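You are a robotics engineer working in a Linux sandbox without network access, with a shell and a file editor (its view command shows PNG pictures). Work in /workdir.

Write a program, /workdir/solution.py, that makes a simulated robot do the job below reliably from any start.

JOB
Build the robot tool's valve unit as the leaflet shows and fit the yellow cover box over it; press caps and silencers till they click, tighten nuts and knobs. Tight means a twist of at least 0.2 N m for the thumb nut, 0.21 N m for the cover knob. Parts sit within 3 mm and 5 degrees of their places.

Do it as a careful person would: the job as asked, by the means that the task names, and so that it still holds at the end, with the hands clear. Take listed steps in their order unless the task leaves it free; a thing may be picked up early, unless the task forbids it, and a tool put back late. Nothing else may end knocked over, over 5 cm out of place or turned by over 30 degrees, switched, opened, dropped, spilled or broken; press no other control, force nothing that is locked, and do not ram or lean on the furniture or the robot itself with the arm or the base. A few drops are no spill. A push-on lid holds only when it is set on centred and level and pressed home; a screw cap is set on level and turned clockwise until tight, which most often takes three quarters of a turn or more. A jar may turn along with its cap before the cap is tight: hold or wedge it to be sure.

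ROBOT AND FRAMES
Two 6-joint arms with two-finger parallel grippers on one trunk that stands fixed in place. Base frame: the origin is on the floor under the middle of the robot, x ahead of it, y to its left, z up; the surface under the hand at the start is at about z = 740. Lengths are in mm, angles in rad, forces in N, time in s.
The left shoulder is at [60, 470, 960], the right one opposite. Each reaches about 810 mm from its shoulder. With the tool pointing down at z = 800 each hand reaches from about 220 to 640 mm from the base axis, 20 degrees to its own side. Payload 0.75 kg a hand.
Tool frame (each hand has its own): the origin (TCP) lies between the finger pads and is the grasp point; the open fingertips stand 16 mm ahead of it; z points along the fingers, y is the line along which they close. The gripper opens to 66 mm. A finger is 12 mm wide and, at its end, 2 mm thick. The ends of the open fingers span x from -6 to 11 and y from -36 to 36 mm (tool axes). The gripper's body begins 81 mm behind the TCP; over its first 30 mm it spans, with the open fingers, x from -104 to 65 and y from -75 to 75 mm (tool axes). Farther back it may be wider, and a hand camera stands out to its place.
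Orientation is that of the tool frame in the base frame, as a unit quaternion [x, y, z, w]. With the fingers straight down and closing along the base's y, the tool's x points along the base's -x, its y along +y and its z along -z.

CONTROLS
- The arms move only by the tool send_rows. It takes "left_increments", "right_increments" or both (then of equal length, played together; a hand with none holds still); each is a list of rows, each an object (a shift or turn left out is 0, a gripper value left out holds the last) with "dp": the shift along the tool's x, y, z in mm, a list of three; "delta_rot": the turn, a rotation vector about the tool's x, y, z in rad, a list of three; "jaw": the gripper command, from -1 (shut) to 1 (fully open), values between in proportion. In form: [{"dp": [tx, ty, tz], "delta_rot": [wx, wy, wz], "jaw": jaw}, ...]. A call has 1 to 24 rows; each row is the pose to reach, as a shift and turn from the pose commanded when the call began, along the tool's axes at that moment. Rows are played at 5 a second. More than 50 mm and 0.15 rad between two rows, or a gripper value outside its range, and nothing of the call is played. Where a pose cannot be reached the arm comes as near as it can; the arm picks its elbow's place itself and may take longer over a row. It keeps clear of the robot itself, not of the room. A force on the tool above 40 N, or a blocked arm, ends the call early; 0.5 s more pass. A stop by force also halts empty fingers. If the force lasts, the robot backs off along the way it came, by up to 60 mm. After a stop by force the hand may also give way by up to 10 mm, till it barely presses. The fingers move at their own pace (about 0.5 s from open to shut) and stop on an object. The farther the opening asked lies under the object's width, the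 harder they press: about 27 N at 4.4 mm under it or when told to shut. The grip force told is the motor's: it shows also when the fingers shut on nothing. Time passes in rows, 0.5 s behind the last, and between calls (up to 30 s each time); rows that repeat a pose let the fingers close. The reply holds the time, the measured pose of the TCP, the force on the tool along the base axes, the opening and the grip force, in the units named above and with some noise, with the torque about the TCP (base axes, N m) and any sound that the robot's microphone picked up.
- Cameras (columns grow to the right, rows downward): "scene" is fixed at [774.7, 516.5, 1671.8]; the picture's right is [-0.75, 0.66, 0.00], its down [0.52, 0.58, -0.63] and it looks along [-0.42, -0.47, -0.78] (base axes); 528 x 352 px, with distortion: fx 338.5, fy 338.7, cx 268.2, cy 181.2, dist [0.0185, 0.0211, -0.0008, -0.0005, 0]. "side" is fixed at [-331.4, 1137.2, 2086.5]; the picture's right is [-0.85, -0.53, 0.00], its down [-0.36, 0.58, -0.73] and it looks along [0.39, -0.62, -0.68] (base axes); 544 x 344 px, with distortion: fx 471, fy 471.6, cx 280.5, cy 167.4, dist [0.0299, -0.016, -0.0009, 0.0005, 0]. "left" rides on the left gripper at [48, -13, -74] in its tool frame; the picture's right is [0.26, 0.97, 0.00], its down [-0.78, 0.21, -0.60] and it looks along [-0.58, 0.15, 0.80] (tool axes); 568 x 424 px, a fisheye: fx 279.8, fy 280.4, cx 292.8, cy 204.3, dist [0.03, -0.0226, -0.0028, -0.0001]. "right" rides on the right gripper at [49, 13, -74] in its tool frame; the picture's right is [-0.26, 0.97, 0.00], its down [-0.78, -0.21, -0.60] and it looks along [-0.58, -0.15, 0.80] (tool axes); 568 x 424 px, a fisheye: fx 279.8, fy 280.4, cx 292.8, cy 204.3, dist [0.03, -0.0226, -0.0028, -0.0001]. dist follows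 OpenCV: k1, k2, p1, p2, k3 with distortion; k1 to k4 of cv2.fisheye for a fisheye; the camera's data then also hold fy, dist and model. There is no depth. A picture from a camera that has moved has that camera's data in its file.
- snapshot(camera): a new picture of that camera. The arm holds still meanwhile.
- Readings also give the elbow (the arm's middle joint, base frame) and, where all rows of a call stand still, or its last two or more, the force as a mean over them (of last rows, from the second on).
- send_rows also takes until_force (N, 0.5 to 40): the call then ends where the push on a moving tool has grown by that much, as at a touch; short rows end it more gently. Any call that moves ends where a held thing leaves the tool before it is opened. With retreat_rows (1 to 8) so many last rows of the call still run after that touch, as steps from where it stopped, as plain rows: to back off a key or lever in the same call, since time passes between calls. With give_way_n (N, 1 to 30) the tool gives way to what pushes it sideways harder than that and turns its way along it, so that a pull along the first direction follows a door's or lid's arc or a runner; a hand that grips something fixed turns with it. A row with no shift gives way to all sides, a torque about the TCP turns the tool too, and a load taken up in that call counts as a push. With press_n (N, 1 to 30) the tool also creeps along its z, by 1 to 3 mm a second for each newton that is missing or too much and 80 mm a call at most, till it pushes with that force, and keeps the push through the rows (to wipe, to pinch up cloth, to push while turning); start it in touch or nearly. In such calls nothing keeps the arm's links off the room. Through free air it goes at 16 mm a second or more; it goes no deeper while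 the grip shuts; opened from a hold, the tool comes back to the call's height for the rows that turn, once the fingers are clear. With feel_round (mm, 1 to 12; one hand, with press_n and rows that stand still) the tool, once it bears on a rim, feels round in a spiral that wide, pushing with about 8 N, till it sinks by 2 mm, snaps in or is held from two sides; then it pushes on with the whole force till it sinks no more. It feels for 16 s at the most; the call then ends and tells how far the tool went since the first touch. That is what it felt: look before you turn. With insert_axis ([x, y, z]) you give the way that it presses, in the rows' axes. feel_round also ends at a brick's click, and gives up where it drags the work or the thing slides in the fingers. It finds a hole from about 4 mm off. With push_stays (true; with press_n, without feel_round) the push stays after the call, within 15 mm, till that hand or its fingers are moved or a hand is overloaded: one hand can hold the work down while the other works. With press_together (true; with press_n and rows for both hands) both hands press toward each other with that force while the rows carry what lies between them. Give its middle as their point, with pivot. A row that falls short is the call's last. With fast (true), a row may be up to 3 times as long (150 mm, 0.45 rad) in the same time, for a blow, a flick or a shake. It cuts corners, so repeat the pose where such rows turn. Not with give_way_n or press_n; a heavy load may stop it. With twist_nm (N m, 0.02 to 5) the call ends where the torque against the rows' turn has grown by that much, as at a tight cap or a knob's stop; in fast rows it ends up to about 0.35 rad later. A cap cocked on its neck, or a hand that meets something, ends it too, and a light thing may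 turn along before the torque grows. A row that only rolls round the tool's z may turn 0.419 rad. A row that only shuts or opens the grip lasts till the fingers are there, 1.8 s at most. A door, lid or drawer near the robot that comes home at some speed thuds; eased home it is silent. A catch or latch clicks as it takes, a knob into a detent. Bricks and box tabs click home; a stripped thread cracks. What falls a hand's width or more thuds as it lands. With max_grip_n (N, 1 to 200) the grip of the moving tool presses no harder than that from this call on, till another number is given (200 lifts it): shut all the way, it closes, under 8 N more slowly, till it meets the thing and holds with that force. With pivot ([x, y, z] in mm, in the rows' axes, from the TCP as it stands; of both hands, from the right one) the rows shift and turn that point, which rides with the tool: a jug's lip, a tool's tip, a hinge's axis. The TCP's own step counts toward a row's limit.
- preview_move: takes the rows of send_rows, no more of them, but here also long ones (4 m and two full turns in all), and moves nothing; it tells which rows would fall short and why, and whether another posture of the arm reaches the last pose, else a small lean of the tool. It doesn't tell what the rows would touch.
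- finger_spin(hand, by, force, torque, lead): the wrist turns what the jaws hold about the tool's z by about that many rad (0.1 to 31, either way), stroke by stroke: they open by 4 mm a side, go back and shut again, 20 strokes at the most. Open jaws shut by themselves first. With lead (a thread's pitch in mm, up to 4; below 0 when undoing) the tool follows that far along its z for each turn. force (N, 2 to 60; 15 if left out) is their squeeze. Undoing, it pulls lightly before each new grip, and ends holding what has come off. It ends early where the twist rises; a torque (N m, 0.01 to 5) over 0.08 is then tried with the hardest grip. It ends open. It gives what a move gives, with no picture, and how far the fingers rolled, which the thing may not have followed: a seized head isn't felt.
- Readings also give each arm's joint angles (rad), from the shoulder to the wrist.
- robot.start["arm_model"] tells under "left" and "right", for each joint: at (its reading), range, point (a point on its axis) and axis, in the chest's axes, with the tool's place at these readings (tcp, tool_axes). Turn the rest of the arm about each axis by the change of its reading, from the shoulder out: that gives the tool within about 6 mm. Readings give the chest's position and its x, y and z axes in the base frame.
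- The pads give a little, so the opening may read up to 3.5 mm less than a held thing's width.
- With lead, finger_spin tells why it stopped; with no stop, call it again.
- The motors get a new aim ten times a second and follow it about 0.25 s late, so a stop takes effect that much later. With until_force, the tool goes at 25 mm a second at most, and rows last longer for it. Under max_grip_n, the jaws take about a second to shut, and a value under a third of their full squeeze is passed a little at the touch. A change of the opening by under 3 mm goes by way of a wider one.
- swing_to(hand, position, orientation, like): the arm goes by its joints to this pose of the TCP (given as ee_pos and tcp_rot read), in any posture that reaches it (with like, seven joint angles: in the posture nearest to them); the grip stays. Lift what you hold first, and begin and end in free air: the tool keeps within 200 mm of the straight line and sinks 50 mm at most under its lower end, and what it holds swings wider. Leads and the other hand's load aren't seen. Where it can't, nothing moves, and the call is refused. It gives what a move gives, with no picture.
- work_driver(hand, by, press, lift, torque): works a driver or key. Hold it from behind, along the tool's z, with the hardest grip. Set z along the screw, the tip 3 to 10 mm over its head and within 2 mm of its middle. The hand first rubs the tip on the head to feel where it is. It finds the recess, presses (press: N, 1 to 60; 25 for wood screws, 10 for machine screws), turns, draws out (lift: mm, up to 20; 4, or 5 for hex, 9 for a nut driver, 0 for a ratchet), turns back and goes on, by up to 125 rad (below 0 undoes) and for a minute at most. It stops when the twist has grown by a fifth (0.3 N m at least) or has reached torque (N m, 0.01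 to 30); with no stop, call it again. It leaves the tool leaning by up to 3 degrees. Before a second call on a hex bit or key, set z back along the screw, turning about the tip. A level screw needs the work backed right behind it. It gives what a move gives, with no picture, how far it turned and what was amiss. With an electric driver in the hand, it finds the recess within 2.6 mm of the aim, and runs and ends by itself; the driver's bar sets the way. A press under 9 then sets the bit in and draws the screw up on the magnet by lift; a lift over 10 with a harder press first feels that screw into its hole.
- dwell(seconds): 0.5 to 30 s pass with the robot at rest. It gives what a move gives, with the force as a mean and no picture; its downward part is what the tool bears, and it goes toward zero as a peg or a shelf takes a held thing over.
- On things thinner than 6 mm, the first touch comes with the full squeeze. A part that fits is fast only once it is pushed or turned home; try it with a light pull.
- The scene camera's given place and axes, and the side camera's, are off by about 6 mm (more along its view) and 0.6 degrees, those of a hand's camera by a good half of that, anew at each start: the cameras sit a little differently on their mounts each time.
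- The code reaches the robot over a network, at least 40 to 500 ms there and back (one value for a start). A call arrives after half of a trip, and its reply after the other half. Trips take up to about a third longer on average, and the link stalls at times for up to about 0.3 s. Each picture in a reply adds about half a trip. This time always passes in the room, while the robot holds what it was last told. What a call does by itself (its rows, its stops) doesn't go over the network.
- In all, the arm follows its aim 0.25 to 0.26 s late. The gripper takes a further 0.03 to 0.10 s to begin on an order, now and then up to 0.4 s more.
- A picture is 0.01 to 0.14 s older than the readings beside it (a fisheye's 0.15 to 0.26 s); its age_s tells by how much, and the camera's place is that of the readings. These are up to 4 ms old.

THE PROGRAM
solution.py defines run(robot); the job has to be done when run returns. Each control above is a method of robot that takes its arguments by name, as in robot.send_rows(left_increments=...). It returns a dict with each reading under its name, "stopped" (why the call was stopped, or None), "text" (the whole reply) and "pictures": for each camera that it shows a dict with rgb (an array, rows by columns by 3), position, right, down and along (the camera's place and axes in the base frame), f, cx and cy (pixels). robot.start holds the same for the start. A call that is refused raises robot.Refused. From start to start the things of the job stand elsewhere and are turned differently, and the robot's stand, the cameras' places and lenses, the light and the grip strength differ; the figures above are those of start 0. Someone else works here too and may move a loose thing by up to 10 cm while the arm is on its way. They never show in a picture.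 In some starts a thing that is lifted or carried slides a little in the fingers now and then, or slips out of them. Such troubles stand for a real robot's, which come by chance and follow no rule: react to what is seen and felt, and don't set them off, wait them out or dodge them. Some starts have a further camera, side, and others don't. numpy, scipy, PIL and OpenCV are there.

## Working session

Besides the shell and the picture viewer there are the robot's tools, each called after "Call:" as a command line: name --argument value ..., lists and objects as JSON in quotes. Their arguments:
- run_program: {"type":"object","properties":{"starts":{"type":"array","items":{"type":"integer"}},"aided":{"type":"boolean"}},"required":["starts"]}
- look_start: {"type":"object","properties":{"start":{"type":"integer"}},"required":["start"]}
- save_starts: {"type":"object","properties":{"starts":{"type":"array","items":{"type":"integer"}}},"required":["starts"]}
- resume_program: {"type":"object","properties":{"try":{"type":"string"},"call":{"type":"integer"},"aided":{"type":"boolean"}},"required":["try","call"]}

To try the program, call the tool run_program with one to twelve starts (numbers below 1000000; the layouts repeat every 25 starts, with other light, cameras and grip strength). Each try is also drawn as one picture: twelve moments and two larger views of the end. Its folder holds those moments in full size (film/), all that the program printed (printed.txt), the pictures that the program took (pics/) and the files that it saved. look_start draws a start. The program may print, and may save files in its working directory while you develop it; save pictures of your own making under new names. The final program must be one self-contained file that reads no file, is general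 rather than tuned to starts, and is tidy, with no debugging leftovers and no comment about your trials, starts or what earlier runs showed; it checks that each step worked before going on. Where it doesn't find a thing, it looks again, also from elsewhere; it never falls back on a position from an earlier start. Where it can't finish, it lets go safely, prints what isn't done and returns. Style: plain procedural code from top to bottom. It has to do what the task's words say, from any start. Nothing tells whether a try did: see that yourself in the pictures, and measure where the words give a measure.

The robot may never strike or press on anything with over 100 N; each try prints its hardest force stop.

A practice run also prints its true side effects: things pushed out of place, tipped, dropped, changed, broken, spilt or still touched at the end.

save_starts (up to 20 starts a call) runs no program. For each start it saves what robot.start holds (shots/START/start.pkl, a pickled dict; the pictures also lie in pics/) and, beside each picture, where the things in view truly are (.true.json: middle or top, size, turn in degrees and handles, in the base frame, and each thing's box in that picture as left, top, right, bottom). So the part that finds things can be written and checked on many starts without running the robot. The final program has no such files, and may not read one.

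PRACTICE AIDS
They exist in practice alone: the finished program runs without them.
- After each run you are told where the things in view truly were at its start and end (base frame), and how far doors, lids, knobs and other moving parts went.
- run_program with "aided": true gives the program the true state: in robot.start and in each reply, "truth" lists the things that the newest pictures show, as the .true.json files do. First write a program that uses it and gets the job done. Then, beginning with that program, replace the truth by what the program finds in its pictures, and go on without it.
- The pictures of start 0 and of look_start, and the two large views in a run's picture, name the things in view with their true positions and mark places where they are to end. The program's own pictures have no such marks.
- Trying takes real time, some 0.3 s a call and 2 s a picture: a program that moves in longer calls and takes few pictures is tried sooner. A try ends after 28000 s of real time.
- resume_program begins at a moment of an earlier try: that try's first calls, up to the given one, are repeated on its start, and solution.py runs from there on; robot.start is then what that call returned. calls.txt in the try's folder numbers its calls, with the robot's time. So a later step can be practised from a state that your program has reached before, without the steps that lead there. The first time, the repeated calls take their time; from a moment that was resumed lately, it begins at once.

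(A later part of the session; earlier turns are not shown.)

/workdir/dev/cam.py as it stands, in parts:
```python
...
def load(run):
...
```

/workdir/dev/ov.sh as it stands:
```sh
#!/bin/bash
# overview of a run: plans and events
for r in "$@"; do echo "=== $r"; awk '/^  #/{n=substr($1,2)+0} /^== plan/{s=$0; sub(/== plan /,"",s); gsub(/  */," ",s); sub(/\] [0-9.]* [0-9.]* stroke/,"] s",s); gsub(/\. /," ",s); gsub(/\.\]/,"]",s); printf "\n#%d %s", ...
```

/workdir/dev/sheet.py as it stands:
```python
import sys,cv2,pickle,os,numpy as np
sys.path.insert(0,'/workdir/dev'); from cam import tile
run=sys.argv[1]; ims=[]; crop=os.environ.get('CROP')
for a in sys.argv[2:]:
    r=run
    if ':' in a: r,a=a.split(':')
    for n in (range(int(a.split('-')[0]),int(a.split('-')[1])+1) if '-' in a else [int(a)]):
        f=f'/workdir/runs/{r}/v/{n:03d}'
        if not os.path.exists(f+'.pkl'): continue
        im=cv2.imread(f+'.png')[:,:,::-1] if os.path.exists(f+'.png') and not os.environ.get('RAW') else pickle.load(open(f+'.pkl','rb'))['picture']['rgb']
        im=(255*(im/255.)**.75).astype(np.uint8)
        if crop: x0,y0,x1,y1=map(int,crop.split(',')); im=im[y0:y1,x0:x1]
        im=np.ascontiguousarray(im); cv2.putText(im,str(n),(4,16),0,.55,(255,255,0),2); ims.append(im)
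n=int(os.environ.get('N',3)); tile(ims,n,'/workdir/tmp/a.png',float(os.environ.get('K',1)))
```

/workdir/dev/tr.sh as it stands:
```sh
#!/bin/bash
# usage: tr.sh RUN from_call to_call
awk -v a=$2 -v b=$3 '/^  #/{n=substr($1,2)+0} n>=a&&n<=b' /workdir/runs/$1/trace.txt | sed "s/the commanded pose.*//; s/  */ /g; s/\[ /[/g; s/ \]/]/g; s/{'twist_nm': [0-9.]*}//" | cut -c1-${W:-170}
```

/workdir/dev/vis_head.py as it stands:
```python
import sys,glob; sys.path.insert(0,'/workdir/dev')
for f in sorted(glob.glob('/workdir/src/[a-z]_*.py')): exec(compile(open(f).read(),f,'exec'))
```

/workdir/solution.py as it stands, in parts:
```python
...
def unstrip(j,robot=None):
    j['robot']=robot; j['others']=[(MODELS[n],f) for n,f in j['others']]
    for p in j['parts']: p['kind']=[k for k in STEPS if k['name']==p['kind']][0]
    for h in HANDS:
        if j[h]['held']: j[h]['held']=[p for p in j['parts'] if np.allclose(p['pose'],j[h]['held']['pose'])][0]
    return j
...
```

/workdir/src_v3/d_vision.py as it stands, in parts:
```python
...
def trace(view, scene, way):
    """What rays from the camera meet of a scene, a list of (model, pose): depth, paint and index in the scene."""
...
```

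```bash
cd /workdir; dev/tr.sh 018_start110 529 541; echo; dev/tr.sh 018_start112 514 552; echo; dev/tr.sh 018_start105 525 562
```

```text
 #529 t=1212 r 3 let_go/rise [241.4 -189. 799.8] off [-0.6 -1.2 -1.6] 0.3 deg F [8. 10. -8.] Tz 0.01 w 45.3 g 0.0 
CHECKPOINT 529 cpu 85 real 1386
== plan cover right cost 4.2 final w 11 tilt 40>40 [418. -332. 740.] [444. 1. 752.] 27.0 21.0 stroke 0
 #530 t=1216 r 16 pick/travel [399.2 -334.2 940.4] off [-0.6 -1.1 0.5] 0.6 deg F [4. 1. -6.] Tz 0.0 w 66.0 g 0.1 
 #531 picture 75 right
 fit cover 0.85 363 [-0.36 -0.64 0.15 -0.2 -0.21 0.13] [0.15 0.13 0.2 0.12 0.19 0.09]
 support 2.91 59490.0
 #532 t=1219 r 9 pick/come_down [419.8 -333.1 904.3] off [-0.7 -0.5 -0.4] 0.1 deg F [2. 1. 4.] Tz 0.01 w 27.1 g 0.1 
 #533 t=1221 r 3 make_move/pick [420.6 -332.8 883.7] off [0.1 -0.3 0.1] 0.3 deg F [3. 1. 5.] Tz 0.0 w 27.1 g 0.1 
 #534 t=1222 r 1 ke_move/pick/set_fingers [420.1 -332.7 883.1] off [-0.4 -0.2 -0.5] 0.3 deg F [6. 2. 6.] Tz 0.09 w 11.3 g 33.4 
 #535 t=1223 r 3 pick/rise [419.6 -332.6 910.8] off [-0.5 0.1 -2.3] 0.6 deg F [2. 1. -13.] Tz 0.0 w 11.3 g 33.0 
no route [443.87 -2.65 1045.16]
== plan cover right cost 10.1 REGRIP w 11.3 tilt 40>40 [418. -333. 740.] [330. -320. 740.] 27.3 27.3 stroke 0
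 #536 t=1229 r 12 put/travel [332. -317.7 911.] off [-1.1 0.5 1.4] 0.3 deg F [1. 1. 0.] Tz 0.03 w 11.3 g 33.4 
 #537 picture 76 right
 fit cover 0.87 168 [0.03 0.06 -0.08 -0.03 -0.47 0.08] [0.37 0.14 0.26 0.13 0.23 0.19]
 #538 t=1231 r 6 put/come_down [333.3 -319.1 889.4] off [0.2 -0.8 1.] 0.4 deg F [2. 0. 0.] Tz 0.01 w 11.3 g 32.6 
 #539 t=1233 r 5 put/lower [333.6 -318.5 882.8] off [0.5 -0.2 -0.6] 0.2 deg F [2. -1. 6.] Tz -0.06 w 11.3 g 32.6 
 #540 t=1235 r 1 put/let_go/set_fingers [333.6 -318.6 882.8] off [0.5 -0.3 -0.6] 0.2 deg F [4. 2. -0.] Tz 0.02 w 27.4 g 0.0 
 #541 t=1236 r 3 let_go/rise [333.7 -318.4 916.3] off [0.1 0.2 -1.5] 0.2 deg F [0. -0. -7.] Tz -0.05 w 27.4 g 0.1 
== plan cover right cost 4.1 final w 11 tilt 40>40 [330. -320. 740.] [444. 1. 752.] 27.0 21.0 stroke 0

 #514 t=1069 r 3 let_go/rise [241.5 -63.9 790.2] off [-0.6 -3.8 -7.4] 1.0 deg F [0. -0. -8.] Tz -0.01 w 45.2 g 0.1 
CHECKPOINT 514 cpu 86 real 1264
== plan cover right cost 10.9 final w 11 tilt 60>60 [408. -224. 740.] [441. 102. 752.] 27.0 21.0 stroke 0
 #515 t=1077 r 22 pick/travel [407. -221.4 916.1] off [-0. -0.6 -1.2] 0.5 deg F [1. 1. 5.] Tz -0.19 w 66.1 g 0.0 
 #516 picture 70 right
 fit cover 0.89 302 [0.08 0.15 0.36 0.18 0.04 0.07] [0.21 0.3 0.35 0.2 0.15 0.12]
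 support 2.99 67275.0
 #517 t=1079 r 5 pick/come_down [405.4 -220.7 904.3] off [-1.7 0.2 0.6] 0.3 deg F [2. 3. 5.] Tz -0.21 w 27.2 g 0.1 
 #518 t=1080 r 4 pick/come_down [406.2 -221.2 903.9] off [-0.9 -0.3 0.3] 0.2 deg F [1. 3. 4.] Tz -0.21 w 27.2 g 0.0 
 #519 t=1082 r 4 make_move/pick [406.6 -220.4 881.5] off [-0.5 0.5 -1.2] 0.3 deg F [1. 2. 4.] Tz -0.18 w 27.2 g 0.0 
 #520 t=1083 r 1 ke_move/pick/set_fingers [406.6 -220.5 880.5] off [-0.6 0.4 -2.2] 0.2 deg F [3. 7. 5.] Tz -0.33 w 11.1 g 33.0 
 #521 t=1084 r 3 pick/rise [406.3 -220.7 908.6] off [-0.3 -0.1 -1.9] 0.1 deg F [1. 2. -13.] Tz 0.2 w 11.1 g 33.1 
no route [441.05 97.49 1042.68]
== plan cover right cost 13.0 REGRIP w 11.1 tilt 60>60 [408. -224. 740.] [320. -180. 740.] 27.1 27.1 stroke 0
 #522 t=1092 r 24 put/travel [347.3 -239.3 986.9] off [25.2 -55.7 79.9] 104.1 deg F [15. 13. -4.] Tz 0.0 w 11.2 g 33.2 
 #523 t=1098 r 24 put/travel [323. -186.2 953.8] off [1. -2.6 46.7] 0.4 deg F [2. -0. 0.] Tz 0.33 w 11.1 g 33.3 
 #524 t=1099 r 3 put/travel [323. -184.3 909.3] off [0.9 -0.7 2.3] 0.1 deg F [2. -0. -0.] Tz 0.32 w 11.1 g 33.0 
 #525 picture 71 right
 fit cover 0.14 26 [0.16 -0.32 -0.18 0.45 0.84 0.12] [0.88 0.33 1. 0.65 1.57 0.55]
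 fit cover 0.75 152 [0.04 -0.26 0.75 -0.86 13.77 -1.07] [0.41 0.2 0.3 0.18 0.28 0.18]
 #526 t=1102 r 9 put/come_down [321.7 -182.5 890.] off [-0.6 0.5 0.9] 0.6 deg F [3. 0. 0.] Tz 0.22 w 11.1 g 32.7 
 #527 t=1103 r 4 put/lower [321.3 -182.4 884.] off [-0.9 0.7 -0.1] 0.2 deg F [4. 1. 7.] Tz 0.33 w 11.1 g 33.1 
 #528 t=1104 r 1 put/let_go/set_fingers [321.5 -182.8 882.7] off [-0.7 0.3 -1.5] 0.3 deg F [-2. -0. 3.] Tz 0.09 w 27.4 g 0.1 
 #529 t=1106 r 3 let_go/rise [321.6 -182.3 916.] off [0.1 0.5 -1.7] 0.2 deg F [-0. -0. -8.] Tz -0.24 w 27.4 g 0.1 
== plan cover left cost 5.9 final w 11 tilt 45>45 [320. -180. 740.] [441. 102. 752.] 27.0 21.0 stroke 0
 #530 t=1110 r 16 travel/travel [288.2 -499.2 1009.9] off [-1.8 0.8 -0.1] 0.2 deg F [10. -0. 3.] Tz -0.01 w 27.4 g 0.1 
 #531 t=1116 l 24 pick/travel [315.9 9.1 1056.2] off [65.7 68.2 -3.7] 9.6 deg F [-4. 12. -3.] Tz 0.07 w 66.1 g 0.1 
 #532 t=1117 l 4 pick/travel [248.9 -58.8 1063.2] off [-1.3 0.3 3.3] 0.4 deg F [-3. 13. -3.] Tz 0.08 w 66.1 g 0.0 
 #533 picture 72 left
 fit cover 0.94 175 [0.76 0.8 -0.08 0.12 -0.02 0.43] [0.6 0.9 0.62 0.28 0.24 0.22]
 support 2.99 8856.0
 #534 t=1123 l 24 pick/come_down [323.8 -177.5 1001.8] off [3.4 1.2 94.9] 0.3 deg F [11. -31. 4.] Tz 0.03 w 27.1 g 0.1 
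 #535 t=1126 l 10 pick/come_down [325. -176.3 909.4] off [4.6 2.5 2.4] 0.4 deg F [1. -3. 5.] Tz 0.07 w 27.1 g 0.1 
 #536 t=1127 l 4 pick/come_down [319.5 -178.5 907.2] off [-0.9 0.3 0.3] 0.1 deg F [2. -3. 5.] Tz 0.09 w 27.1 g 0.1 
 #537 t=1129 l 4 make_move/pick [318.9 -178.1 885.] off [-1.5 0.7 -1.] 0.2 deg F [1. -4. 5.] Tz 0.12 w 27.1 g 0.0 
 #538 t=1130 l 1 make_move/pick [319.5 -177.7 885.3] off [-0.8 1. -0.7] 0.4 deg F [-7. 22. 1.] Tz -0.11 w 27.1 g 0.0 
 #539 t=1131 l 1 ke_move/pick/set_fingers [319.7 -178.2 885.7] off [-0.7 0.5 -0.3] 0.4 deg F [-8. 20. 3.] Tz 0.04 w 11.4 g 33.0 
 #540 t=1132 l 4 pick/rise [317.9 -179. 897.7] off [-1.8 -0.7 -18.] 1.5 deg F [4. -14. -17.] Tz -0.08 w 11.4 g 33.3 
 #541 t=1134 l 24 put/travel [315.4 -171.3 893.6] off [-125.7 -275. -153.4] 30.3 deg F [3. -6. -0.] Tz 0.05 w 11.4 g 33.0 stopped in row 3 (left hand): the force on the t
 #542 t=1135 l 23 put/travel [315.3 -168.3 891.1] off [-125.7 -272. -155.9] 30.7 deg F [-2. 5. -0.] Tz 0.08 w 11.5 g 33.0 stopped in row 3 (left hand): the force on the t
 #543 t=1136 l 23 put/travel [312.3 -165.8 890.3] off [-128.7 -269.5 -156.6] 30.4 deg F [2. -7. 1.] Tz 0.05 w 11.5 g 32.6 stopped in row 4 (left hand): the force on the t
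 #544 t=1138 l 22 put/travel [309.9 -162.1 889.4] off [-131.1 -265.8 -157.6] 30.7 deg F [3. -8. 0.] Tz 0.02 w 11.5 g 33.4 stopped in row 4 (left hand): the force on the t
== plan cover left cost 12.1 REGRIP w 11.4 tilt 45>45 [321. -179. 740.] [320. -180. 740.] 27.4 27.4 stroke 0
 #545 t=1141 l 13 put/travel [310.4 -162.3 911.7] off [-8.6 16. 0.3] 10.0 deg F [2. -3. -0.] Tz 0.04 w 11.4 g 32.8 stopped in row 5 (left hand): the force on the tool pas
 #546 t=1143 l 12 put/travel [312.1 -166. 952.9] off [-6.9 12.3 41.5] 8.6 deg F [0. -1. -3.] Tz 0.01 w 11.4 g 33.2 stopped in row 7 (left hand): the force on the tool pas
 #547 t=1145 l 10 put/travel [313. -166.4 951.4] off [-6. 11.9 40.1] 8.5 deg F [-7. 18. -6.] Tz 0.01 w 11.4 g 32.8 stopped in row 5 (left hand): the force on the tool pas
 #548 t=1146 l 15 put/travel [310.6 -164.6 960.3] off [-8.4 13.7 48.9] 9.3 deg F [2. -3. 1.] Tz 0.05 w 11.4 g 32.4 stopped in row 4 (left hand): the force on the tool pas
 #549 t=1148 l 9 put/travel [313.8 -168.5 956.3] off [-5.2 9.8 44.9] 7.8 deg F [1. -4. -1.] Tz -0.01 w 11.4 g 33.1 stopped in row 4 (left hand): the force on the tool pas
 #550 t=1150 l 9 put/travel [313.5 -167.4 942.6] off [-5.5 10.9 31.2] 8.4 deg F [-6. 16. -5.] Tz 0.01 w 11.4 g 32.8 stopped in row 4 (left hand): the force on the tool pa
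 #551 t=1152 l 10 put/travel [314.7 -170.1 963.] off [-4.3 8.1 51.7] 7.0 deg F [-1. 5. -2.] Tz 0.06 w 11.4 g 32.7 stopped in row 5 (left hand): the force on the tool pass
 #552 t=1153 l 14 put/travel [312.5 -166.4 943.2] off [-6.5 11.9 31.8] 8.9 deg F [-8. 24. -7.] Tz -0.03 w 11.4 g 32.6 stopped in row 2 (left hand): the force on the tool 
== plan cover left cost 3.7 final w 11.4 tilt 45>45 [321. -179. 740.] [441. 102. 752.] 27.4 21.4 stroke 0

 #525 t=1214 r 3 let_go/rise [244.7 109.1 786.7] off [0.4 -2. -5.6] 0.7 deg F [8. 15. -9.] Tz -0.27 w 45.8 g 0.0 
CHECKPOINT 525 cpu 79 real 1384
== plan cover right cost 9.1 final w 11 tilt 45>45 [521. -324. 740.] [445. 50. 752.] 27.0 21.0 stroke 0
 #526 t=1222 r 24 pick/travel [420.2 -366.9 1054.9] off [16.1 32.6 -5.1] 6.6 deg F [9. 0. 2.] Tz 0.18 w 66.0 g 0.0 
 #527 t=1224 r 3 pick/travel [403. -401.8 1058.2] off [-1.1 -2.3 -1.7] 0.7 deg F [9. 0. 1.] Tz -0.04 w 66.0 g 0.0 
 #528 picture 71 right
 fit cover 0.87 169 [0.15 -0.93 0.02 -0.06 -0.04 0.07] [0.98 0.59 0.63 0.26 0.28 0.23]
 support 2.54 9594.0
 #529 t=1230 r 24 pick/come_down [519.2 -323.4 986.1] off [-1.5 1.4 79.1] 0.1 deg F [1. 0. 5.] Tz 0.15 w 27.3 g 0.1 
 #530 t=1233 r 8 pick/come_down [518.6 -322.5 909.4] off [-2.1 2.3 2.4] 0.2 deg F [0. -1. 5.] Tz 0.26 w 27.3 g 0.1 
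 #531 t=1234 r 4 pick/come_down [521.9 -325.1 909.4] off [1.2 -0.3 2.4] 0.2 deg F [1. -0. 4.] Tz 0.27 w 27.3 g 0.0 
 #532 t=1236 r 4 pick/come_down [519. -324.4 906.6] off [-1.7 0.4 -0.5] 0.3 deg F [0. -1. 3.] Tz 0.27 w 27.3 g 0.0 
 #533 t=1238 r 4 pick/come_down [522.2 -324. 907.7] off [1.5 0.8 0.7] 0.3 deg F [1. -1. 2.] Tz 0.13 w 27.3 g 0.0 
 #534 t=1240 r 4 pick/come_down [520.7 -324.4 905.6] off [0.1 0.4 -1.4] 0.1 deg F [-1. 0. 2.] Tz -0.07 w 27.3 g 0.1 
 #535 t=1241 r 3 make_move/pick [520.6 -325. 886.2] off [-0. -0.2 0.1] 0.1 deg F [1. -1. 4.] Tz 0.32 w 27.3 g 0.0 
 #536 t=1242 r 1 ke_move/pick/set_fingers [520.6 -325.8 885.9] off [-0. -1. -0.2] 0.5 deg F [1. -1. 6.] Tz 0.32 w 11.5 g 33.3 
 #537 t=1244 r 3 pick/rise [521.3 -326.8 913.4] off [0.7 -1. -2.5] 0.6 deg F [4. 3. -13.] Tz -0.23 w 11.5 g 32.9 
 #538 t=1250 r 24 put/travel [442.8 51.9 1045.7] off [-2.4 2.3 -2.] 0.2 deg F [23. 22. 1.] Tz 0.16 w 11.5 g 32.9 
 #539 picture 72 right
 fit cover 0.48 97 [0.46 0.42 -0.21 -0.04 -0.34 -0.13] [0.38 0.3 0.46 0.22 0.22 0.32]
 fit cover 0.09 18 [4.15 0.02 3.49 0.78 4.81 -0.12] [0.88 0.53 1.79 0.61 0.67 0.78]
 #540 t=1255 l 14 <genexpr>/travel [258.6 223.6 957.3] off [-0.2 -1.3 2.] 0.3 deg F [7. -6. 1.] Tz 0.11 w 66.1 g 0.2 
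 #541 picture 73 left
 fit cover 0.84 212 [-2.51 0.34 0.3 -0.11 -0.35 -0.42] [0.34 0.47 0.33 0.18 0.14 0.26]
 fixture 0.76 490 [-0. 0.42 0.58 -0.04 -0.05 0.06] [0.91 0.77 1.05 0.14 0.18 0.12]
 miss 4.9 height 149.1
 #542 t=1258 r 16 seat_cover/come_down [448.8 43.5 1002.2] off [2.9 -4.8 83.6] 1.8 deg F [-15. -14. -8.] Tz -0.13 w 11.5 g 33.2 stopped in row 8 (right hand): the force o
 #543 t=1260 r 12 seat_cover/come_down [449.5 49.2 1000.1] off [3.6 0.8 81.5] 0.3 deg F [-2. -2. -2.] Tz -0.19 w 11.5 g 33.0 stopped in row 3 (right hand): the force on t
 #544 t=1261 r 12 seat_cover/come_down [447.8 49.6 994.5] off [2. 1.3 75.9] 0.3 deg F [-1. -0. -2.] Tz -0.1 w 11.5 g 32.9 stopped in row 3 (right hand): the force on the 
 #545 t=1263 r 11 seat_cover/come_down [446.1 47.6 980.1] off [0.3 -0.7 61.4] 1.0 deg F [-4. -3. -2.] Tz -0.18 w 11.5 g 33.1 stopped in row 3 (right hand): the force on t
 #546 t=1264 r 10 seat_cover/come_down [446. 49.9 976.9] off [0.1 1.6 58.3] 0.6 deg F [-4. -3. -3.] Tz -0.22 w 11.5 g 33.4 stopped in row 3 (right hand): the force on the
 #547 picture 74 left
 fit cover 0.81 172 [-1.96 0.36 0.52 -0.12 -0.49 -0.39] [0.55 0.61 0.25 0.27 0.28 0.33]
 fixture 0.73 418 [-0.13 0.42 0.54 -0.04 -0.04 0.09] [0.98 0.82 1.07 0.15 0.19 0.13]
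 miss 1.7 height 78.8
 #548 t=1267 r 9 seat_cover/come_down [448.2 49. 975.2] off [2.4 0.3 56.1] 0.2 deg F [-1. 1. -2.] Tz -0.15 w 11.5 g 33.5 stopped in row 3 (right hand): the force on the t
 #549 t=1269 r 9 seat_cover/come_down [445.2 47.5 966.6] off [-0.7 -1.3 47.5] 0.6 deg F [-2. -1. -4.] Tz -0.04 w 11.5 g 33.6 stopped in row 5 (right hand): the force on t
 #550 t=1271 r 8 seat_cover/come_down [447. 51.1 944.7] off [1.2 2.3 25.7] 2.8 deg F [-0. -0. 1.] Tz 0.25 w 11.5 g 33.1 
 #551 t=1274 r 6 seat_cover/come_down [445.9 48.2 923.5] off [0.1 -0.5 4.4] 0.6 deg F [0. 0. 1.] Tz 0.22 w 11.5 g 32.9 
 #552 t=1275 r 4 seat_cover/come_down [446.4 49.6 922.2] off [0.6 0.9 3.1] 0.5 deg F [-1. -1. 0.] Tz 0.14 w 11.5 g 33.3 
 #553 picture 75 left
 fit cover 0.73 248 [-1.36 0.6 1.14 -0.32 -0.61 -0.25] [0.4 0.55 0.3 0.22 0.21 0.26]
 fixture 0.78 270 [-0.18 0.29 0.44 -0.05 -0.04 0.11] [1.05 0.88 1.18 0.17 0.2 0.13]
 miss 2.6 height 23.4
 #554 t=1278 r 4 seat_cover/come_down [442.8 46.4 910.6] off [-3.2 -2.3 -9.3] 0.8 deg F [12. 10. -4.] Tz 0.21 w 11.6 g 33.2 
 #555 t=1280 r 5 seat_cover/come_down [444.8 48.5 919.5] off [-1.3 -0.2 -0.4] 0.3 deg F [2. 2. -2.] Tz 0.08 w 11.5 g 32.7 
 #556 t=1281 r 4 seat_cover/come_down [445.7 49.2 922.3] off [-0.3 0.4 2.4] 0.4 deg F [-1. 0. -2.] Tz 0.09 w 11.5 g 33.2 
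 #557 t=1283 r 4 seat_cover/come_down [446.5 49.1 924.] off [0.4 0.4 4.1] 0.5 deg F [2. 0. -0.] Tz 0.25 w 11.5 g 32.7 
 #558 t=1285 r 4 seat_cover/come_down [445.5 49.2 922.3] off [-0.6 0.5 2.4] 0.4 deg F [2. 0. -0.] Tz 0.28 w 11.5 g 32.7 
 #559 picture 76 left
 fit cover 0.75 253 [-2.41 0.44 0.54 0.11 -1.29 -0.4] [0.41 0.53 0.29 0.21 0.21 0.26]
 fixture 0.79 277 [-0.15 0.39 0.38 -0.05 -0.04 0.1] [1.04 0.87 1.16 0.17 0.2 0.13]
 miss 3.3 height 24.6
 #560 t=1288 r 4 seat_cover/come_down [446.9 49.6 920.8] off [1. 1.1 2.] 0.3 deg F [-11. -10. -4.] Tz -0.17 w 11.5 g 33.2 
 #561 t=1289 r 4 seat_cover/come_down [446.4 49. 919.4] off [0.4 0.4 0.7] 0.2 deg F [-2. -2. -2.] Tz 0.18 w 11.5 g 33.0 
 #562 picture 77 left
 fit cover 0.75 244 [-2.08 0.54 0.6 -0.04 -1.35 -0.45] [0.41 0.54 0.3 0.21 0.21 0.25]
 fixture 0.79 281 [-0.21 0.3 0.48 -0.05 -0.04 0.11] [1.05 0.87 1.14 0.17 0.2 0.13]
 miss 0.6 height 21.3
```

```bash
cd /workdir; cat > dev/t70.py <<'E'
import sys,re,glob,numpy as np
sys.path.insert(0,'/workdir'); import solution as S, pickle
rows=[]
for r in sorted(glob.glob('runs/018_*')):
    cs=sorted(glob.glob(r+'/c/*.pkl'),key=lambda s:int(s.split('/')[-1][:-4]))
    if not cs: continue
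    j=pickle.load(open(cs[-1],'rb'))
    tr={int(m.group(1)):m.group(0) for m in re.finditer(r'^  #(\d+) t=.*$',open(r+'/trace.txt').read(),re.M)}
    for e in j['log']:
        l=tr[e[0]]
        if 'travel' in l or 'come_down' in l or 'rise' in l:
            rows.append((e[2][2],np.linalg.norm(e[6]),'passed' in l,e[2][4]))
rows=np.array(rows,float)
for a,b in zip([0,.4,.45,.5,.55,.6,.65,.7,.75,.8,.9,1,1.2,1.5],[.4,.45,.5,.55,.6,.65,.7,.75,.8,.9,1,1.2,1.5,3]):
    s=rows[(rows[:,0]>=a)&(rows[:,0]<b)]
    if len(s): print(a,b,len(s),'F50 %.0f F90 %.0f max %.0f'%tuple(np.percentile(s[:,1],[50,90,100])),'stops',int(s[:,2].sum()))
print()
for a,b in zip([0,.2,.3,.4,.6],[.2,.3,.4,.6,3]):
    s=rows[(rows[:,3]>=a)&(rows[:,3]<b)]
    if len(s): print(a,b,len(s),'F50 %.0f F90 %.0f max %.0f'%tuple(np.percentile(s[:,1],[50,90,100])),'stops',int(s[:,2].sum()))
E
python dev/t70.py; grep -h "passed" runs/018_start112/trace.txt | head -2 | cut -c100-600
```

```text
0 0.4 11 F50 18 F90 20 max 21 stops 0
0.4 0.45 26 F50 19 F90 23 max 24 stops 0
0.45 0.5 34 F50 18 F90 28 max 32 stops 0
0.5 0.55 28 F50 16 F90 25 max 33 stops 0
0.55 0.6 35 F50 18 F90 30 max 35 stops 0
0.6 0.65 141 F50 10 F90 22 max 34 stops 0
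0.65 0.7 52 F50 11 F90 26 max 35 stops 0
0.7 0.75 58 F50 11 F90 23 max 26 stops 0
0.75 0.8 179 F50 6 F90 21 max 30 stops 0
0.8 0.9 334 F50 7 F90 21 max 29 stops 4
0.9 1 239 F50 7 F90 19 max 28 stops 3
1 1.2 408 F50 6 F90 17 max 26 stops 0
1.2 1.5 287 F50 6 F90 16 max 24 stops 0
1.5 3 758 F50 7 F90 12 max 18 stops 0

0.2 0.3 6 F50 7 F90 10 max 10 stops 0
0.3 0.4 30 F50 6 F90 14 max 18 stops 0
0.4 0.6 179 F50 6 F90 14 max 27 stops 0
0.6 3 2375 F50 7 F90 19 max 35 stops 7
 -0.] Tz 0.05 w 11.4 g 33.0  stopped in row 3 (left hand): the force on the tool passed its limit at 40 N (the readings are from after the stop); the commanded pose is now the measured one 
 -0.] Tz 0.08 w 11.5 g 33.0  stopped in row 3 (left hand): the force on the tool passed its limit at 40 N (the readings are from after the stop); the commanded pose is now the measured one 
```

```bash
cd /workdir; dev/ov.sh 018_start117 018_start122 | tail -32 | cut -c1-220; cat runs/018_start116/printed.txt | tail -5
```

```text
=== 018_start117
#46 silencer left cost 1.2 final w 15 tilt 16>16 [430 335 740] [479 30 778] s 0 <snap>
#65 silencer left cost 2.2 final w 15 tilt 24>24 [477 421 740] [479 -34 778] s 0 <snap>
#82 valve left cost 1.0 final w 54 tilt 0>0 [413 407 740] [428 46 780] s 0
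#98 valve left cost 1.9 final w 54 tilt 8>8 [629 256 740] [428 14 780] s 0
#117 valve left cost 10.4 REGRIP w 54 tilt 40>50 [465 140 751] [ 270 -150 740] s 0
#132 valve right cost 1.2 final w 54 tilt 0>0 [ 270 -150 740] [428 -50 780] s 0
#150 blanking block right cost 1.1 final w 54 tilt 8>8 [272 55 740] [428 -18 780] s 0
#164 clamp bar left cost 3.2 final w 18 tilt 16>16 [255 242 752] [412 -2 816] s 0 rub rub rub rub rub rub
#204 clamp bar left cost 8.5 REGRIP w 17.8 tilt 3>1 [413 -2 842] [240 30 740] s 0 OOR
#211 clamp bar right cost 2.5 final w 18 tilt 0>0 [240 30 740] [412 -2 816] s 0 rub rub rub rub rub
#253 clamp bar right cost 13.3 REGRIP w 17.8 tilt 4>1 [414 -3 845] [ 320 -240 740] s 0
#259 clamp bar right cost 2.2 final w 18 tilt 0>0 [ 320 -240 740] [412 -2 816] s 0
#276 thumb nut right cost 8.3 REGRIP w 26 tilt 24>24 [ 608 -139 740] [240 30 740] s 0 STOP <thud> SLIPPED LOST
#292 thumb nut right cost 16.4 REGRIP w 26 tilt 35>35 [588 -16 740] [240 30 740] s 0 LOST
#302 thumb nut right cost 15.9 REGRIP w 26 tilt 40>40 [589 -17 740] [240 30 740] s 0
#320 thumb nut left cost 2.0 final w 26 tilt 0>0 [240 30 740] [412 74 824] s 315 OOR OOR OOR pull0.4 1.7 2.6 3.5 4.4 4.9
=== 018_start122
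#46 silencer left cost 0.5 final w 15 tilt 0>0 [238 456 740] [483 134 778] s 0 <snap> <pop>
#63 silencer left cost 1.6 final w 15 tilt 24>24 [647 208 740] [483 70 778] s 0 rub <snap>
#83 valve left cost 0.9 final w 54 tilt 0>0 [431 566 740] [432 150 780] s 0 rub
#104 valve left cost 4.4 final w 54 tilt 30>30 [630 127 740] [432 118 780] s 0 SLIPPED LOST
#116 valve left cost 6.9 REGRIP w 22 tilt 24>24 [692 449 740] [250 -50 740] s 0
#132 valve left cost 0.9 final w 54 tilt 0>0 [250 -50 740] [432 118 780] s 0
    job = explore(robot)
  File "solution.py", line 1775, in explore
    job["fixture"] = pose((*job["fixture_guess"][:2], TABLE_Z))
                            ~~~~~~~~~~~~~~~~~~~~^^^^
TypeError: 'NoneType' object is not subscriptable
```

```bash
cd /workdir; W=190 dev/tr.sh 018_start117 276 292; W=190 dev/tr.sh 018_start122 104 116;  W=190 dev/tr.sh 018_start122 145 170
```

```text
 #276 picture 54 right
 fixture 0.71 367 [0.17 -1.12 0.6 0.06 0.12 -0.09] [0.35 0.31 0.26 0.1 0.1 0.07]
 fit clamp bar 0.95 90 [-0.44 0.64 0.47 -0.66 -0.85 -0.15] [0.3 0.68 1.08 0.95 4.28 0.17]
CHECKPOINT 276 cpu 65 real 763
== plan thumb nut right cost 8.3 REGRIP w 26 tilt 24>24 [608. -139. 740.] [240. 30. 740.] 42.0 42.0 stroke 0
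 #277 t=568 r 24 pick/travel [529.4 -78.4 943.4] off [-76.6 64.4 149.4] 86.5 deg F [-2. -2. -5.] Tz -0.06 w 65.6 g 0.1 
 #278 t=573 r 22 pick/travel [607.2 -140.3 800.5] off [1.2 2.5 6.5] 0.8 deg F [3. 1. 4.] Tz 0.14 w 65.6 g 0.0 
 #279 picture 55 right
 fit thumb nut 0.54 16 [-0.58 -0.24 -0.01 0. -0. 0.] [0.56 0.34 1.13 0.4 0.4 0.06]
 support 2.28 2088.0
 #280 t=575 r 6 pick/come_down [604.7 -143. 780.4] off [-0.8 -0.1 0.4] 0.2 deg F [1. 1. 3.] Tz 0.09 w 41.6 g 0.1 
 #281 t=577 r 4 make_move/pick [608.5 -141.4 761.1] off [3.1 1.6 2.1] 0.7 deg F [-18. -9. 5.] Tz -0.1 w 41.6 g 0.0 
 #282 t=578 r 1 make_move/pick [604.5 -143.2 756.9] off [-0.9 -0.2 -2.1] 0.3 deg F [19. 10. -8.] Tz -0.14 w 41.6 g 0.1 
 #283 t=579 r 1 ke_move/pick/set_fingers [604.2 -143.8 756.3] off [-1.3 -0.9 -2.7] 0.5 deg F [20. 10. -1.] Tz -0.1 w 23.2 g 20.1 
 #284 t=580 r 3 pick/rise [600.7 -146.4 779.] off [-3.5 -2.6 -7.3] 1.2 deg F [9. 5. -9.] Tz 0.02 w 23.2 g 19.9 
 #285 t=583 r 24 put/travel [556.7 -104.7 907.1] off [311.6 -134.7 124.2] 103.4 deg F [-12. -8. -2.] Tz 0.12 w 0.0 g 16.0 stopped in row 12 (right hand): the held thing left the tool; 
 SLIPPED
 LOST thumb nut
 #286 t=589 r 24 search/travel [501.5 -128.5 1003.6] off [1.4 -0.3 22.8] 3.3 deg F [-11. -8. -5.] Tz 0.01 w 65.8 g 0.0 
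 #287 t=589 r 1 search/travel [501.7 -128.6 1003.7] off [1.6 -0.4 22.9] 3.2 deg F [-1. -0. -1.] Tz 0.0 w 65.8 g 0.1 
 #288 picture 56 right
 #289 t=592 r 7 search/travel [485.7 -109.8 971.] off [-0.5 0.9 -9.8] 0.9 deg F [-15. -13. -4.] Tz 0.0 w 65.8 g 0.1 
 #290 picture 57 right
 #291 t=595 r 12 search/travel [519.1 -151.1 978.] off [1.6 -1.2 -2.8] 0.5 deg F [2. 2. 2.] Tz 0.0 w 65.8 g 0.1 
 #292 picture 58 right
== plan thumb nut right cost 16.4 REGRIP w 26 tilt 35>35 [588. -16. 740.] [240. 30. 740.] 42.0 42.0 stroke 0
 #104 picture 28 left
 fixture 0.84 642 [-0.15 0.41 1.42 0.03 0.01 0.08] [0.31 0.2 0.19 0.06 0.08 0.05]
 fit valve 0.97 113 [0.42 -0.53 -0.47 0.67 0.28 0.19] [0.15 0.24 0.69 0.46 0.63 0.45]
CHECKPOINT 104 cpu 40 real 330
== plan valve left cost 4.4 final w 54 tilt 30>30 [630. 127. 740.] [432. 118. 780.] 66.0 64.0 stroke 0
 #105 t=211 l 24 pick/travel [627.5 125.8 844.1] off [0.7 -0.6 2.7] 0.5 deg F [3. -2. 4.] Tz 0.06 w 64.2 g 0.0 
 #106 picture 29 left
 fit valve 0.95 136 [-0.41 0.75 -0.05 0.04 -0.01 0.53] [0.3 0.1 0.43 0.28 0.3 0.44]
 support 2.16 7758.0
 #107 t=213 l 5 pick/come_down [625.7 127.6 826.2] off [-0.7 0.4 -1.2] 0.2 deg F [-4. 3. 4.] Tz 0.07 w 64.2 g 0.0 
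 #108 t=215 l 7 make_move/pick [626.1 127.2 777.1] off [-0.3 0.1 -0.8] 0.3 deg F [-0. 0. 3.] Tz 0.12 w 64.2 g 0.0 
 #109 t=216 l 1 ke_move/pick/set_fingers [627. 127. 777.6] off [0.6 -0.1 -0.4] 0.2 deg F [-3. 2. 3.] Tz 0.06 w 53.4 g 32.0 
 #110 t=217 l 3 pick/rise [627.5 125.2 805.3] off [0.5 -1.8 -2.2] 0.5 deg F [4. -3. -7.] Tz -0.08 w 43.1 g 0.1 
 SLIPPED
 LOST valve
 #111 t=220 l 10 search/travel [531.8 169.7 976.9] off [0.1 -2.4 -3.8] 0.5 deg F [5. -3. -6.] Tz 0.05 w 65.9 g 0.0 
 #112 picture 30 left
 #113 t=222 l 7 search/travel [545.7 196.9 986.2] off [0.5 4.1 5.5] 0.5 deg F [-8. 4. -6.] Tz 0.03 w 65.9 g 0.1 
 #114 picture 31 left
 #115 t=226 l 12 search/travel [518.5 156. 982.3] off [-1.8 0.5 1.6] 0.6 deg F [21. -13. 5.] Tz 0.02 w 65.9 g 0.0 
 #116 picture 32 left
== plan valve left cost 6.9 REGRIP w 22 tilt 24>24 [692. 449. 740.] [250. -50. 740.] 38.0 38.0 stroke 0
 #145 t=284 l 6 push_in/lower [432.9 114.9 819.9] off [0.5 1.2 1.3] 0.4 deg F [-4. 5. 11.] Tz -0.07 w 53.3 g 31.9 
 left [0.53 1.22 1.33]
 #146 t=285 l 1 put/let_go/set_fingers [431.5 116. 812.8] off [-1. 2.3 -5.7] 0.8 deg F [-2. 2. 3.] Tz 0.05 w 64.2 g 0.1 
 #147 t=287 l 6 let_go/rise [432.6 116.3 875.] off [1.2 0.3 -0.1] 0.3 deg F [2. -0. -7.] Tz 0.02 w 64.2 g 0.1 
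 #148 picture 37 left
 fixture 0.77 552 [0.38 0.06 0.75 0.04 0.04 0.04] [0.29 0.25 0.2 0.08 0.08 0.05]
 fit valve 0.96 110 [0.16 -0.42 -0.75 0.74 0.05 0.58] [0.14 0.23 0.66 0.47 0.63 0.47]
CHECKPOINT 148 cpu 49 real 437
 #149 t=292 l 19 run/travel [289.4 499.7 1011.9] off [-0.6 -0.3 1.9] 0.3 deg F [9. 0. 1.] Tz 0.04 w 64.2 g 0.1 
 #150 t=294 r 2 run/travel [289.9 -501.2 1010.8] off [-0.1 -1.2 0.8] 0.4 deg F [-4. -1. -5.] Tz -0.06 w 66.2 g 0.0 
```

```bash
cd /workdir; python - <<'E'
import pickle,numpy as np,sys
sys.path.insert(0,'.')
import solution as S
np.set_printoptions(precision=2,suppress=True)
j=S.unstrip(pickle.load(open('runs/018_start122/c/148.pkl','rb')))
for p in j['parts']:
    if p['kind'] is S.VALVE: print(p['placed'],p['pose'][:3])
print(j['fixture'][:3,3],[ (f[:3,3]) for m,f in j['others']])
E
python dev/sheet.py 018_start122 29-32
for k in silencer valve block bar nut coil cap cover knob; do echo -n "$k: "; awk -v k=$k '/^== plan/{on=($0~k)} on&&/pick\/set_fingers/{for(i=1;i<=NF;i++) if($i=="w") printf "%s ",$(i+1)}' runs/018_*/trace.txt | tr ' ' '\n' | sort -n | tr '\n' ' '; echo; done
```

```text
True [[  1.    -0.     0.   431.66]
 [  0.     1.     0.   150.09]
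 [  0.     0.     1.   780.  ]]
True [[  1.    -0.    -0.   431.67]
 [  0.     1.    -0.   118.09]
 [ -0.    -0.     1.   780.  ]]
False [[  0.04   0.     1.   634.28]
 [ -1.     0.     0.04 128.35]
 [  0.    -1.     0.   750.99]]
[432.27 102.09 740.  ] [array([-1.69, -0.  , -0.  ]), array([524.18, 403.62, 740.  ]), array([699.11, 116.27, 740.  ]), array([289.15, 361.72, 752.  ])]
silencer: 13.6 13.7 13.7 13.7 13.8 13.8 13.8 13.9 13.9 13.9 13.9 14.0 14.0 14.0 14.0 14.0 14.1 14.1 14.1 14.1 14.2 14.2 14.3 14.3 14.3 14.7 16.6 35.7 
valve: 20.9 21.1 21.1 21.1 21.2 21.2 21.3 21.3 21.3 27.2 52.9 53.0 53.1 53.1 53.1 53.1 53.1 53.2 53.2 53.2 53.2 53.2 53.2 53.2 53.3 53.3 53.3 53.3 53.3 53.3 53.4 53.4 53.4 53.4 53.4 53.4 53.4 53.4 53.4 53.5 53.5 53.5 53.5 53.6 
block: 20.9 20.9 21.1 52.7 52.9 52.9 52.9 53.0 53.0 53.0 53.0 53.0 53.0 53.1 53.2 53.3 53.4 
bar: 17.1 17.3 17.3 17.3 17.5 17.5 17.6 17.6 17.6 17.7 17.7 17.8 17.8 
nut: 22.8 23.0 23.1 23.1 23.1 23.2 23.2 23.2 23.2 23.2 23.3 23.3 23.6 23.7 23.9 24.6 24.6 24.7 24.7 24.9 24.9 25.1 25.1 25.1 
coil: 23.4 23.9 24.0 24.0 24.1 24.1 24.2 24.2 24.3 24.4 24.4 24.5 24.6 24.6 24.6 24.7 24.8 24.9 25.1 25.1 
cap: 15.8 15.9 16.1 16.2 16.2 16.3 16.3 16.3 16.3 16.4 16.4 16.5 16.5 16.5 16.6 16.7 16.7 16.9 
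cover: 9.4 11.1 11.1 11.1 11.2 11.2 11.2 11.3 11.3 11.3 11.3 11.4 11.4 11.4 11.4 11.4 11.5 11.5 11.5 11.5 11.5 11.5 11.5 11.6 11.6 11.6 11.6 11.7 11.8 
knob: 27.2 27.4 27.4 27.9 28.4 29.0 29.1 29.3 29.4 
```

View /workdir/tmp/a.png

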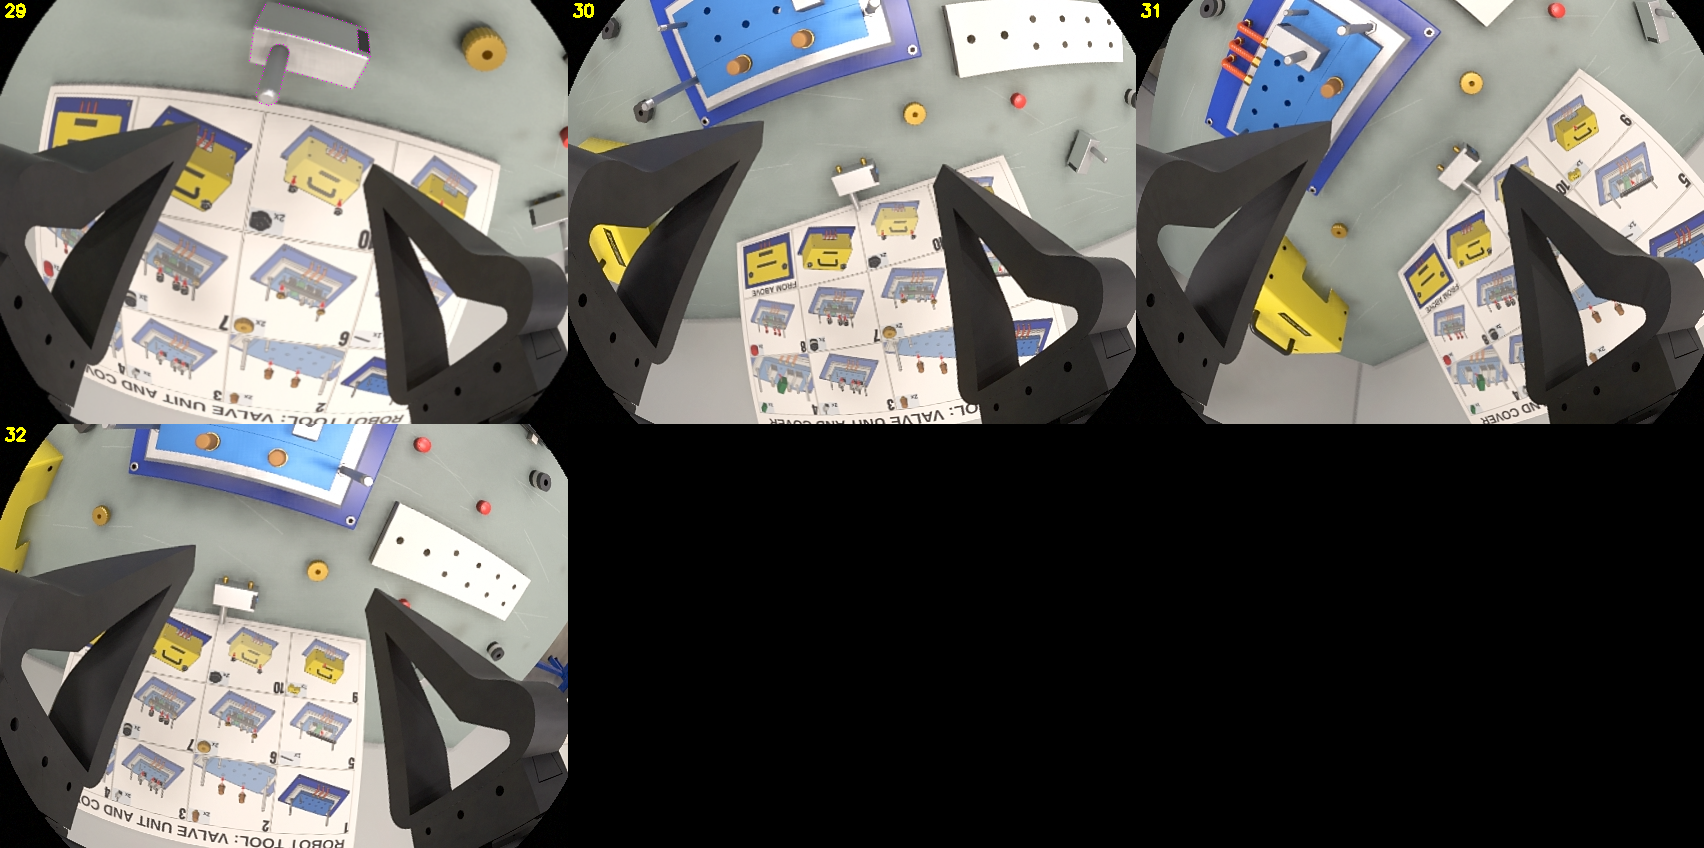

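```bash
cd /workdir; for r in runs/01[0-8]_* runs/00[5-9]_*; do [ -f $r/trace.txt ] && awk -v r=${r#runs/} '/^== plan/{p=$3" "$4; n++} /^  #/&&!/picture/{last=$0} /SLIPPED/{split(last,a," "); s=s" | "p" "a[5]" "a[6]a[7]a[8]} END{print r,n,s}' $r/trace.txt; done | cut -c1-230
```

```text
010_start26  
010_start27  
010_start28  
010_start29  
011_start1  
011_start11  
011_start13  
011_start14  
011_start2  
011_start3  
011_start6  
011_start7  
011_start8  
012_start0 25 
013_start0  
014_start0 2  | thumb nut put/tighten [379.535.6847.1]
015_start0 7 
016_start100 17  | thumb nut screw_down/stroke [365.2-146.5
016_start101 9 
016_start102 18 
016_start103 12  | thumb nut seat_part/come_down [421.6-84.2849.9]
016_start106 30 
016_start107 21  | coil left put/travel [334.824.9819.5]
018_start105 21  | clamp bar pick/rise [275.8331.6798.4] | coil left pick/rise [338.1386.3798.1]
018_start109 17  | silencer left put/travel [614.565.7879.1] | blanking block put/travel [257.5-46.4812.7] | thumb nut put/seat_part [425.6-22.7865.7]
018_start110 35  | blanking block pick/rise [399.6208.7805.7] | cover right put/travel [335.1-317.7
018_start111 14  | thumb nut start_thread/turn_back [417.1-283.
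018_start112 32 
018_start117 16  | thumb nut put/travel [556.7-104.7
018_start119 31 
018_start120 14  | valve left put/travel [374.342.1938.1] | thumb nut seat_part/come_down [366.173.1870.3] | thumb nut start_thread/stroke [358.685.844.7]
018_start121 33  | coil left pick/rise [308.8457.4797.1]
018_start122 6  | valve left pick/rise [627.5125.2805.3]
018_start124 21 
008_start0  
008_start10  
008_start12  
008_start15  
008_start18  
008_start23  
008_start4  
008_start9  
009_start0 7 
009_start20 6 
009_start5 6 
```

```bash
cd /workdir; cat dev/t53.py; ls tmp/found_* | wc -l; python - <<'E'
import pickle,numpy as np,sys,glob
sys.path.insert(0,'.')
import solution as S
np.set_printoptions(precision=0,suppress=True)
for l in range(25):
    j=pickle.load(open('tmp/found_%d.pkl'%l,'rb'))
    p=[p for p in j['parts'] if p['kind']=='cover'][0]
    print(l,j['fixture'][:2,3],p['pose'][:2,3],'yaw %.0f'%(np.arctan2(p['pose'][1,0],p['pose'][0,0])/S.DEG),len(j['parts']))
E
```

```text
exec(open('/workdir/dev/vis_head.py').read())
ONLY=os.environ.get('ONLY')
for s in map(int,sys.argv[1:]):
    job=unstrip(pickle.load(open(f'tmp/found_{s}.pkl','rb')))
    [job[h].setdefault('parked',False) for h in HANDS]; print('layout',s,job['fixture'][:2,3].round()); out=[]; t0=time.time()
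    for k in STEPS:
        if k is COVER and (not ONLY or 'knob' in ONLY):
            for m,_ in knob_moves(job): out.append('ASIDE %s>%s(%.1f)'%(m['part']['pose'][:2,3].round(),m['seat'][:2,3].round(),m['cost'])); m['part']['pose']=m['seat']
        for seat in k['seats']:
            c=[p for p in job['parts'] if p['kind'] is k and not p['placed']]
            if not c: out.append('MISSING'); continue
            txt=''; p=c[0]
            for n in range(4):
                if ONLY and not any(o in k['name'] for o in ONLY.split(',')): break
                m=best_move(job,k,seat)
                if m is None:
                    m=plan_move(job,p,seat,False); txt+=' NONE %s %s %s take %s give %s'%(k['name'],carry(p['pose'],k['middle']).round(),p['pose'][:3,2].round(1),m['least'][0].round(1),m['least'][1].round(1)); break
                p=m['part']; g=m['grip']
                if not txt: txt=k['name'][-4:]+('L' if p['pose'][2,2]<.9 else '')+':'
                txt+=' %s%.0f>%.0f%s(%.1f)'%(m['arm']['hand'][0],angle_between((p['pose']@g)[:3,2],-Z)/DEG,angle_between((m['seat']@g)[:3,2],-Z)/DEG,('s%.0f'%(m['stroke']/DEG) if m['stroke'] else '') if m['final'] else '@%d,%d'%tuple(m['seat'][:2,3]),m['cost'])
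                p['pose']=m['seat']
                if m['final']: break
            p.update(pose=job['fixture']@seat,placed=True)
            if txt and (m['cost']>4.5 or n or k['fixing']=='screw' or k is COVER): out.append(txt)
    print('  ',' | '.join(out),'%.0fs'%(time.time()-t0),flush=True)
17
0 [383. -50.] [ 327. -505.] yaw -84 18
1 [436.  97.] [ 534. -331.] yaw 32 18
2 [383.  51.] [ 376. -346.] yaw -122 18
3 [428.   0.] [ 405. -289.] yaw -104 18
4 [440.   1.] [ 411. -350.] yaw 94 18Traceback (most recent call last):
  File "<stdin>", line 6, in <module>
FileNotFoundError: [Errno 2] No such file or directory: 'tmp/found_5.pkl'
```

```bash
cd /workdir; for r in runs/018_*; do awk -v r=${r#runs/018_start} '/^== plan/{if(s!="")print r,p,s; s=""; p=$3" "$4" "$5" s"$NF} /pulled up/{s=s" P"} /^   stroke/{s=s" "$5($3=="True"?"T("$2")":"")} /tighten\/travel/{s=s" ||"} END{if(s!="")print r,p,s}' $r/trace.txt; done | cut -c1-220
```

```text
105 thumb nut left s300  P 1.7 2.5 3.3 4.2 4.9
105 thumb nut right s315  P P 1.7 2.6 3.5 4.4 5.2 6.1 6.2T(0.12) 6.2T(0.12) || 5.7 6.2T(2.74) 6.2T(0.24)
105 knob left cost s315  P 2.2 3.3 4.4 5.5 6.6 7.6T(5.38) 7.7T(0.12)
105 knob right cost s120  P 0.8 1.2 1.7 2.1 2.5 2.9 3.3 3.7 4.2 4.6 5.0 5.4 5.8 6.3 6.7 7.1 7.5 7.6T(0.47) 7.6T(0.12)
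109 thumb nut right s285  P
109 thumb nut right s285  P P P P
109 thumb nut right s285  P 1.6 2.4 3.2 4.0 4.8 4.9
110 thumb nut left s300  P 1.7 2.5 3.3 4.2 4.9
110 thumb nut right s300  P P P 1.7 2.5 3.3 4.2 5.0 5.8 6.6T(4.88) 6.6T(0.24) || 5.7 6.1T(2.38) 6.2T(0.00)
111 thumb nut right s285  P 1.6 2.4 3.2 4.0 4.8 4.9
111 thumb nut right s300  P
112 thumb nut left s315  P 1.7 2.6 3.5 4.4 4.9
112 thumb nut left s195  P 1.1 1.6 2.2 2.7 3.3 3.8 4.3 4.9 5.4 6.0 6.3 6.4T(0.00) 6.4T(0.00) || 5.8 6.0T(1.43) 6.0T(0.24)
117 thumb nut left s315  P 1.7 2.6 3.5 4.4 4.9
119 thumb nut left s315  P 1.7 2.6 3.5 4.4 4.9
119 thumb nut right s105  P P P P 0.6 0.9 1.2 1.5 1.7 2.0 2.3 2.6 2.9 3.2 3.5 3.8 4.1 4.4 4.7 5.0 5.2 5.5 5.8 6.1 6.4 6.7 6.8T(0.80) 7.1 7.2T(0.80) 7.5 7.7 7.9 8.1 8.2 8.4 8.5 || || 5.8 6.0T(1.55) 6.2T(0.84) 6.3T(1.20) 6
120 thumb nut right s90  P
120 thumb nut right s90  P P P P
120 thumb nut left s315  P P P
121 thumb nut left s315  P 1.7 2.6 3.5 4.4 4.9
121 thumb nut right s315  P 1.7 2.6 3.5 4.4 5.2 6.1 6.7T(3.59) 6.8T(0.48) || 5.8 6.0T(1.67) 6.1T(0.12)
124 thumb nut left s315  P 1.7 2.6 3.5 4.4 4.9
124 thumb nut right s315  P 1.7 2.6 3.5 4.4 5.2 6.1 6.3T(0.84) 6.3T(0.36) || || 5.8 6.1T(2.15) 6.3T(0.84) 6.4T(0.84) 6.5T(0.84) 6.6T(0.84) 6.8T(0.84) 6.9T(0.60)
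124 knob right cost s75  P 0.5 0.8 1.0 1.3 1.6 1.8 2.1 2.3 2.6 2.9 3.1 3.4 3.6 3.9 4.2 4.4 4.7 4.9 5.2 5.5 5.7 6.0 6.3 6.5 6.8 7.0 7.3 7.6 7.7T(0.71) 7.9T(0.83) 7.9T(0.00)
124 knob right cost s315  P 2.2 3.3 4.4 5.5 6.6 7.7 7.7T(0.12) 7.7T(0.12)awk: fatal: cannot open file `runs/018_start116/trace.txt' for reading: No such file or directory
```

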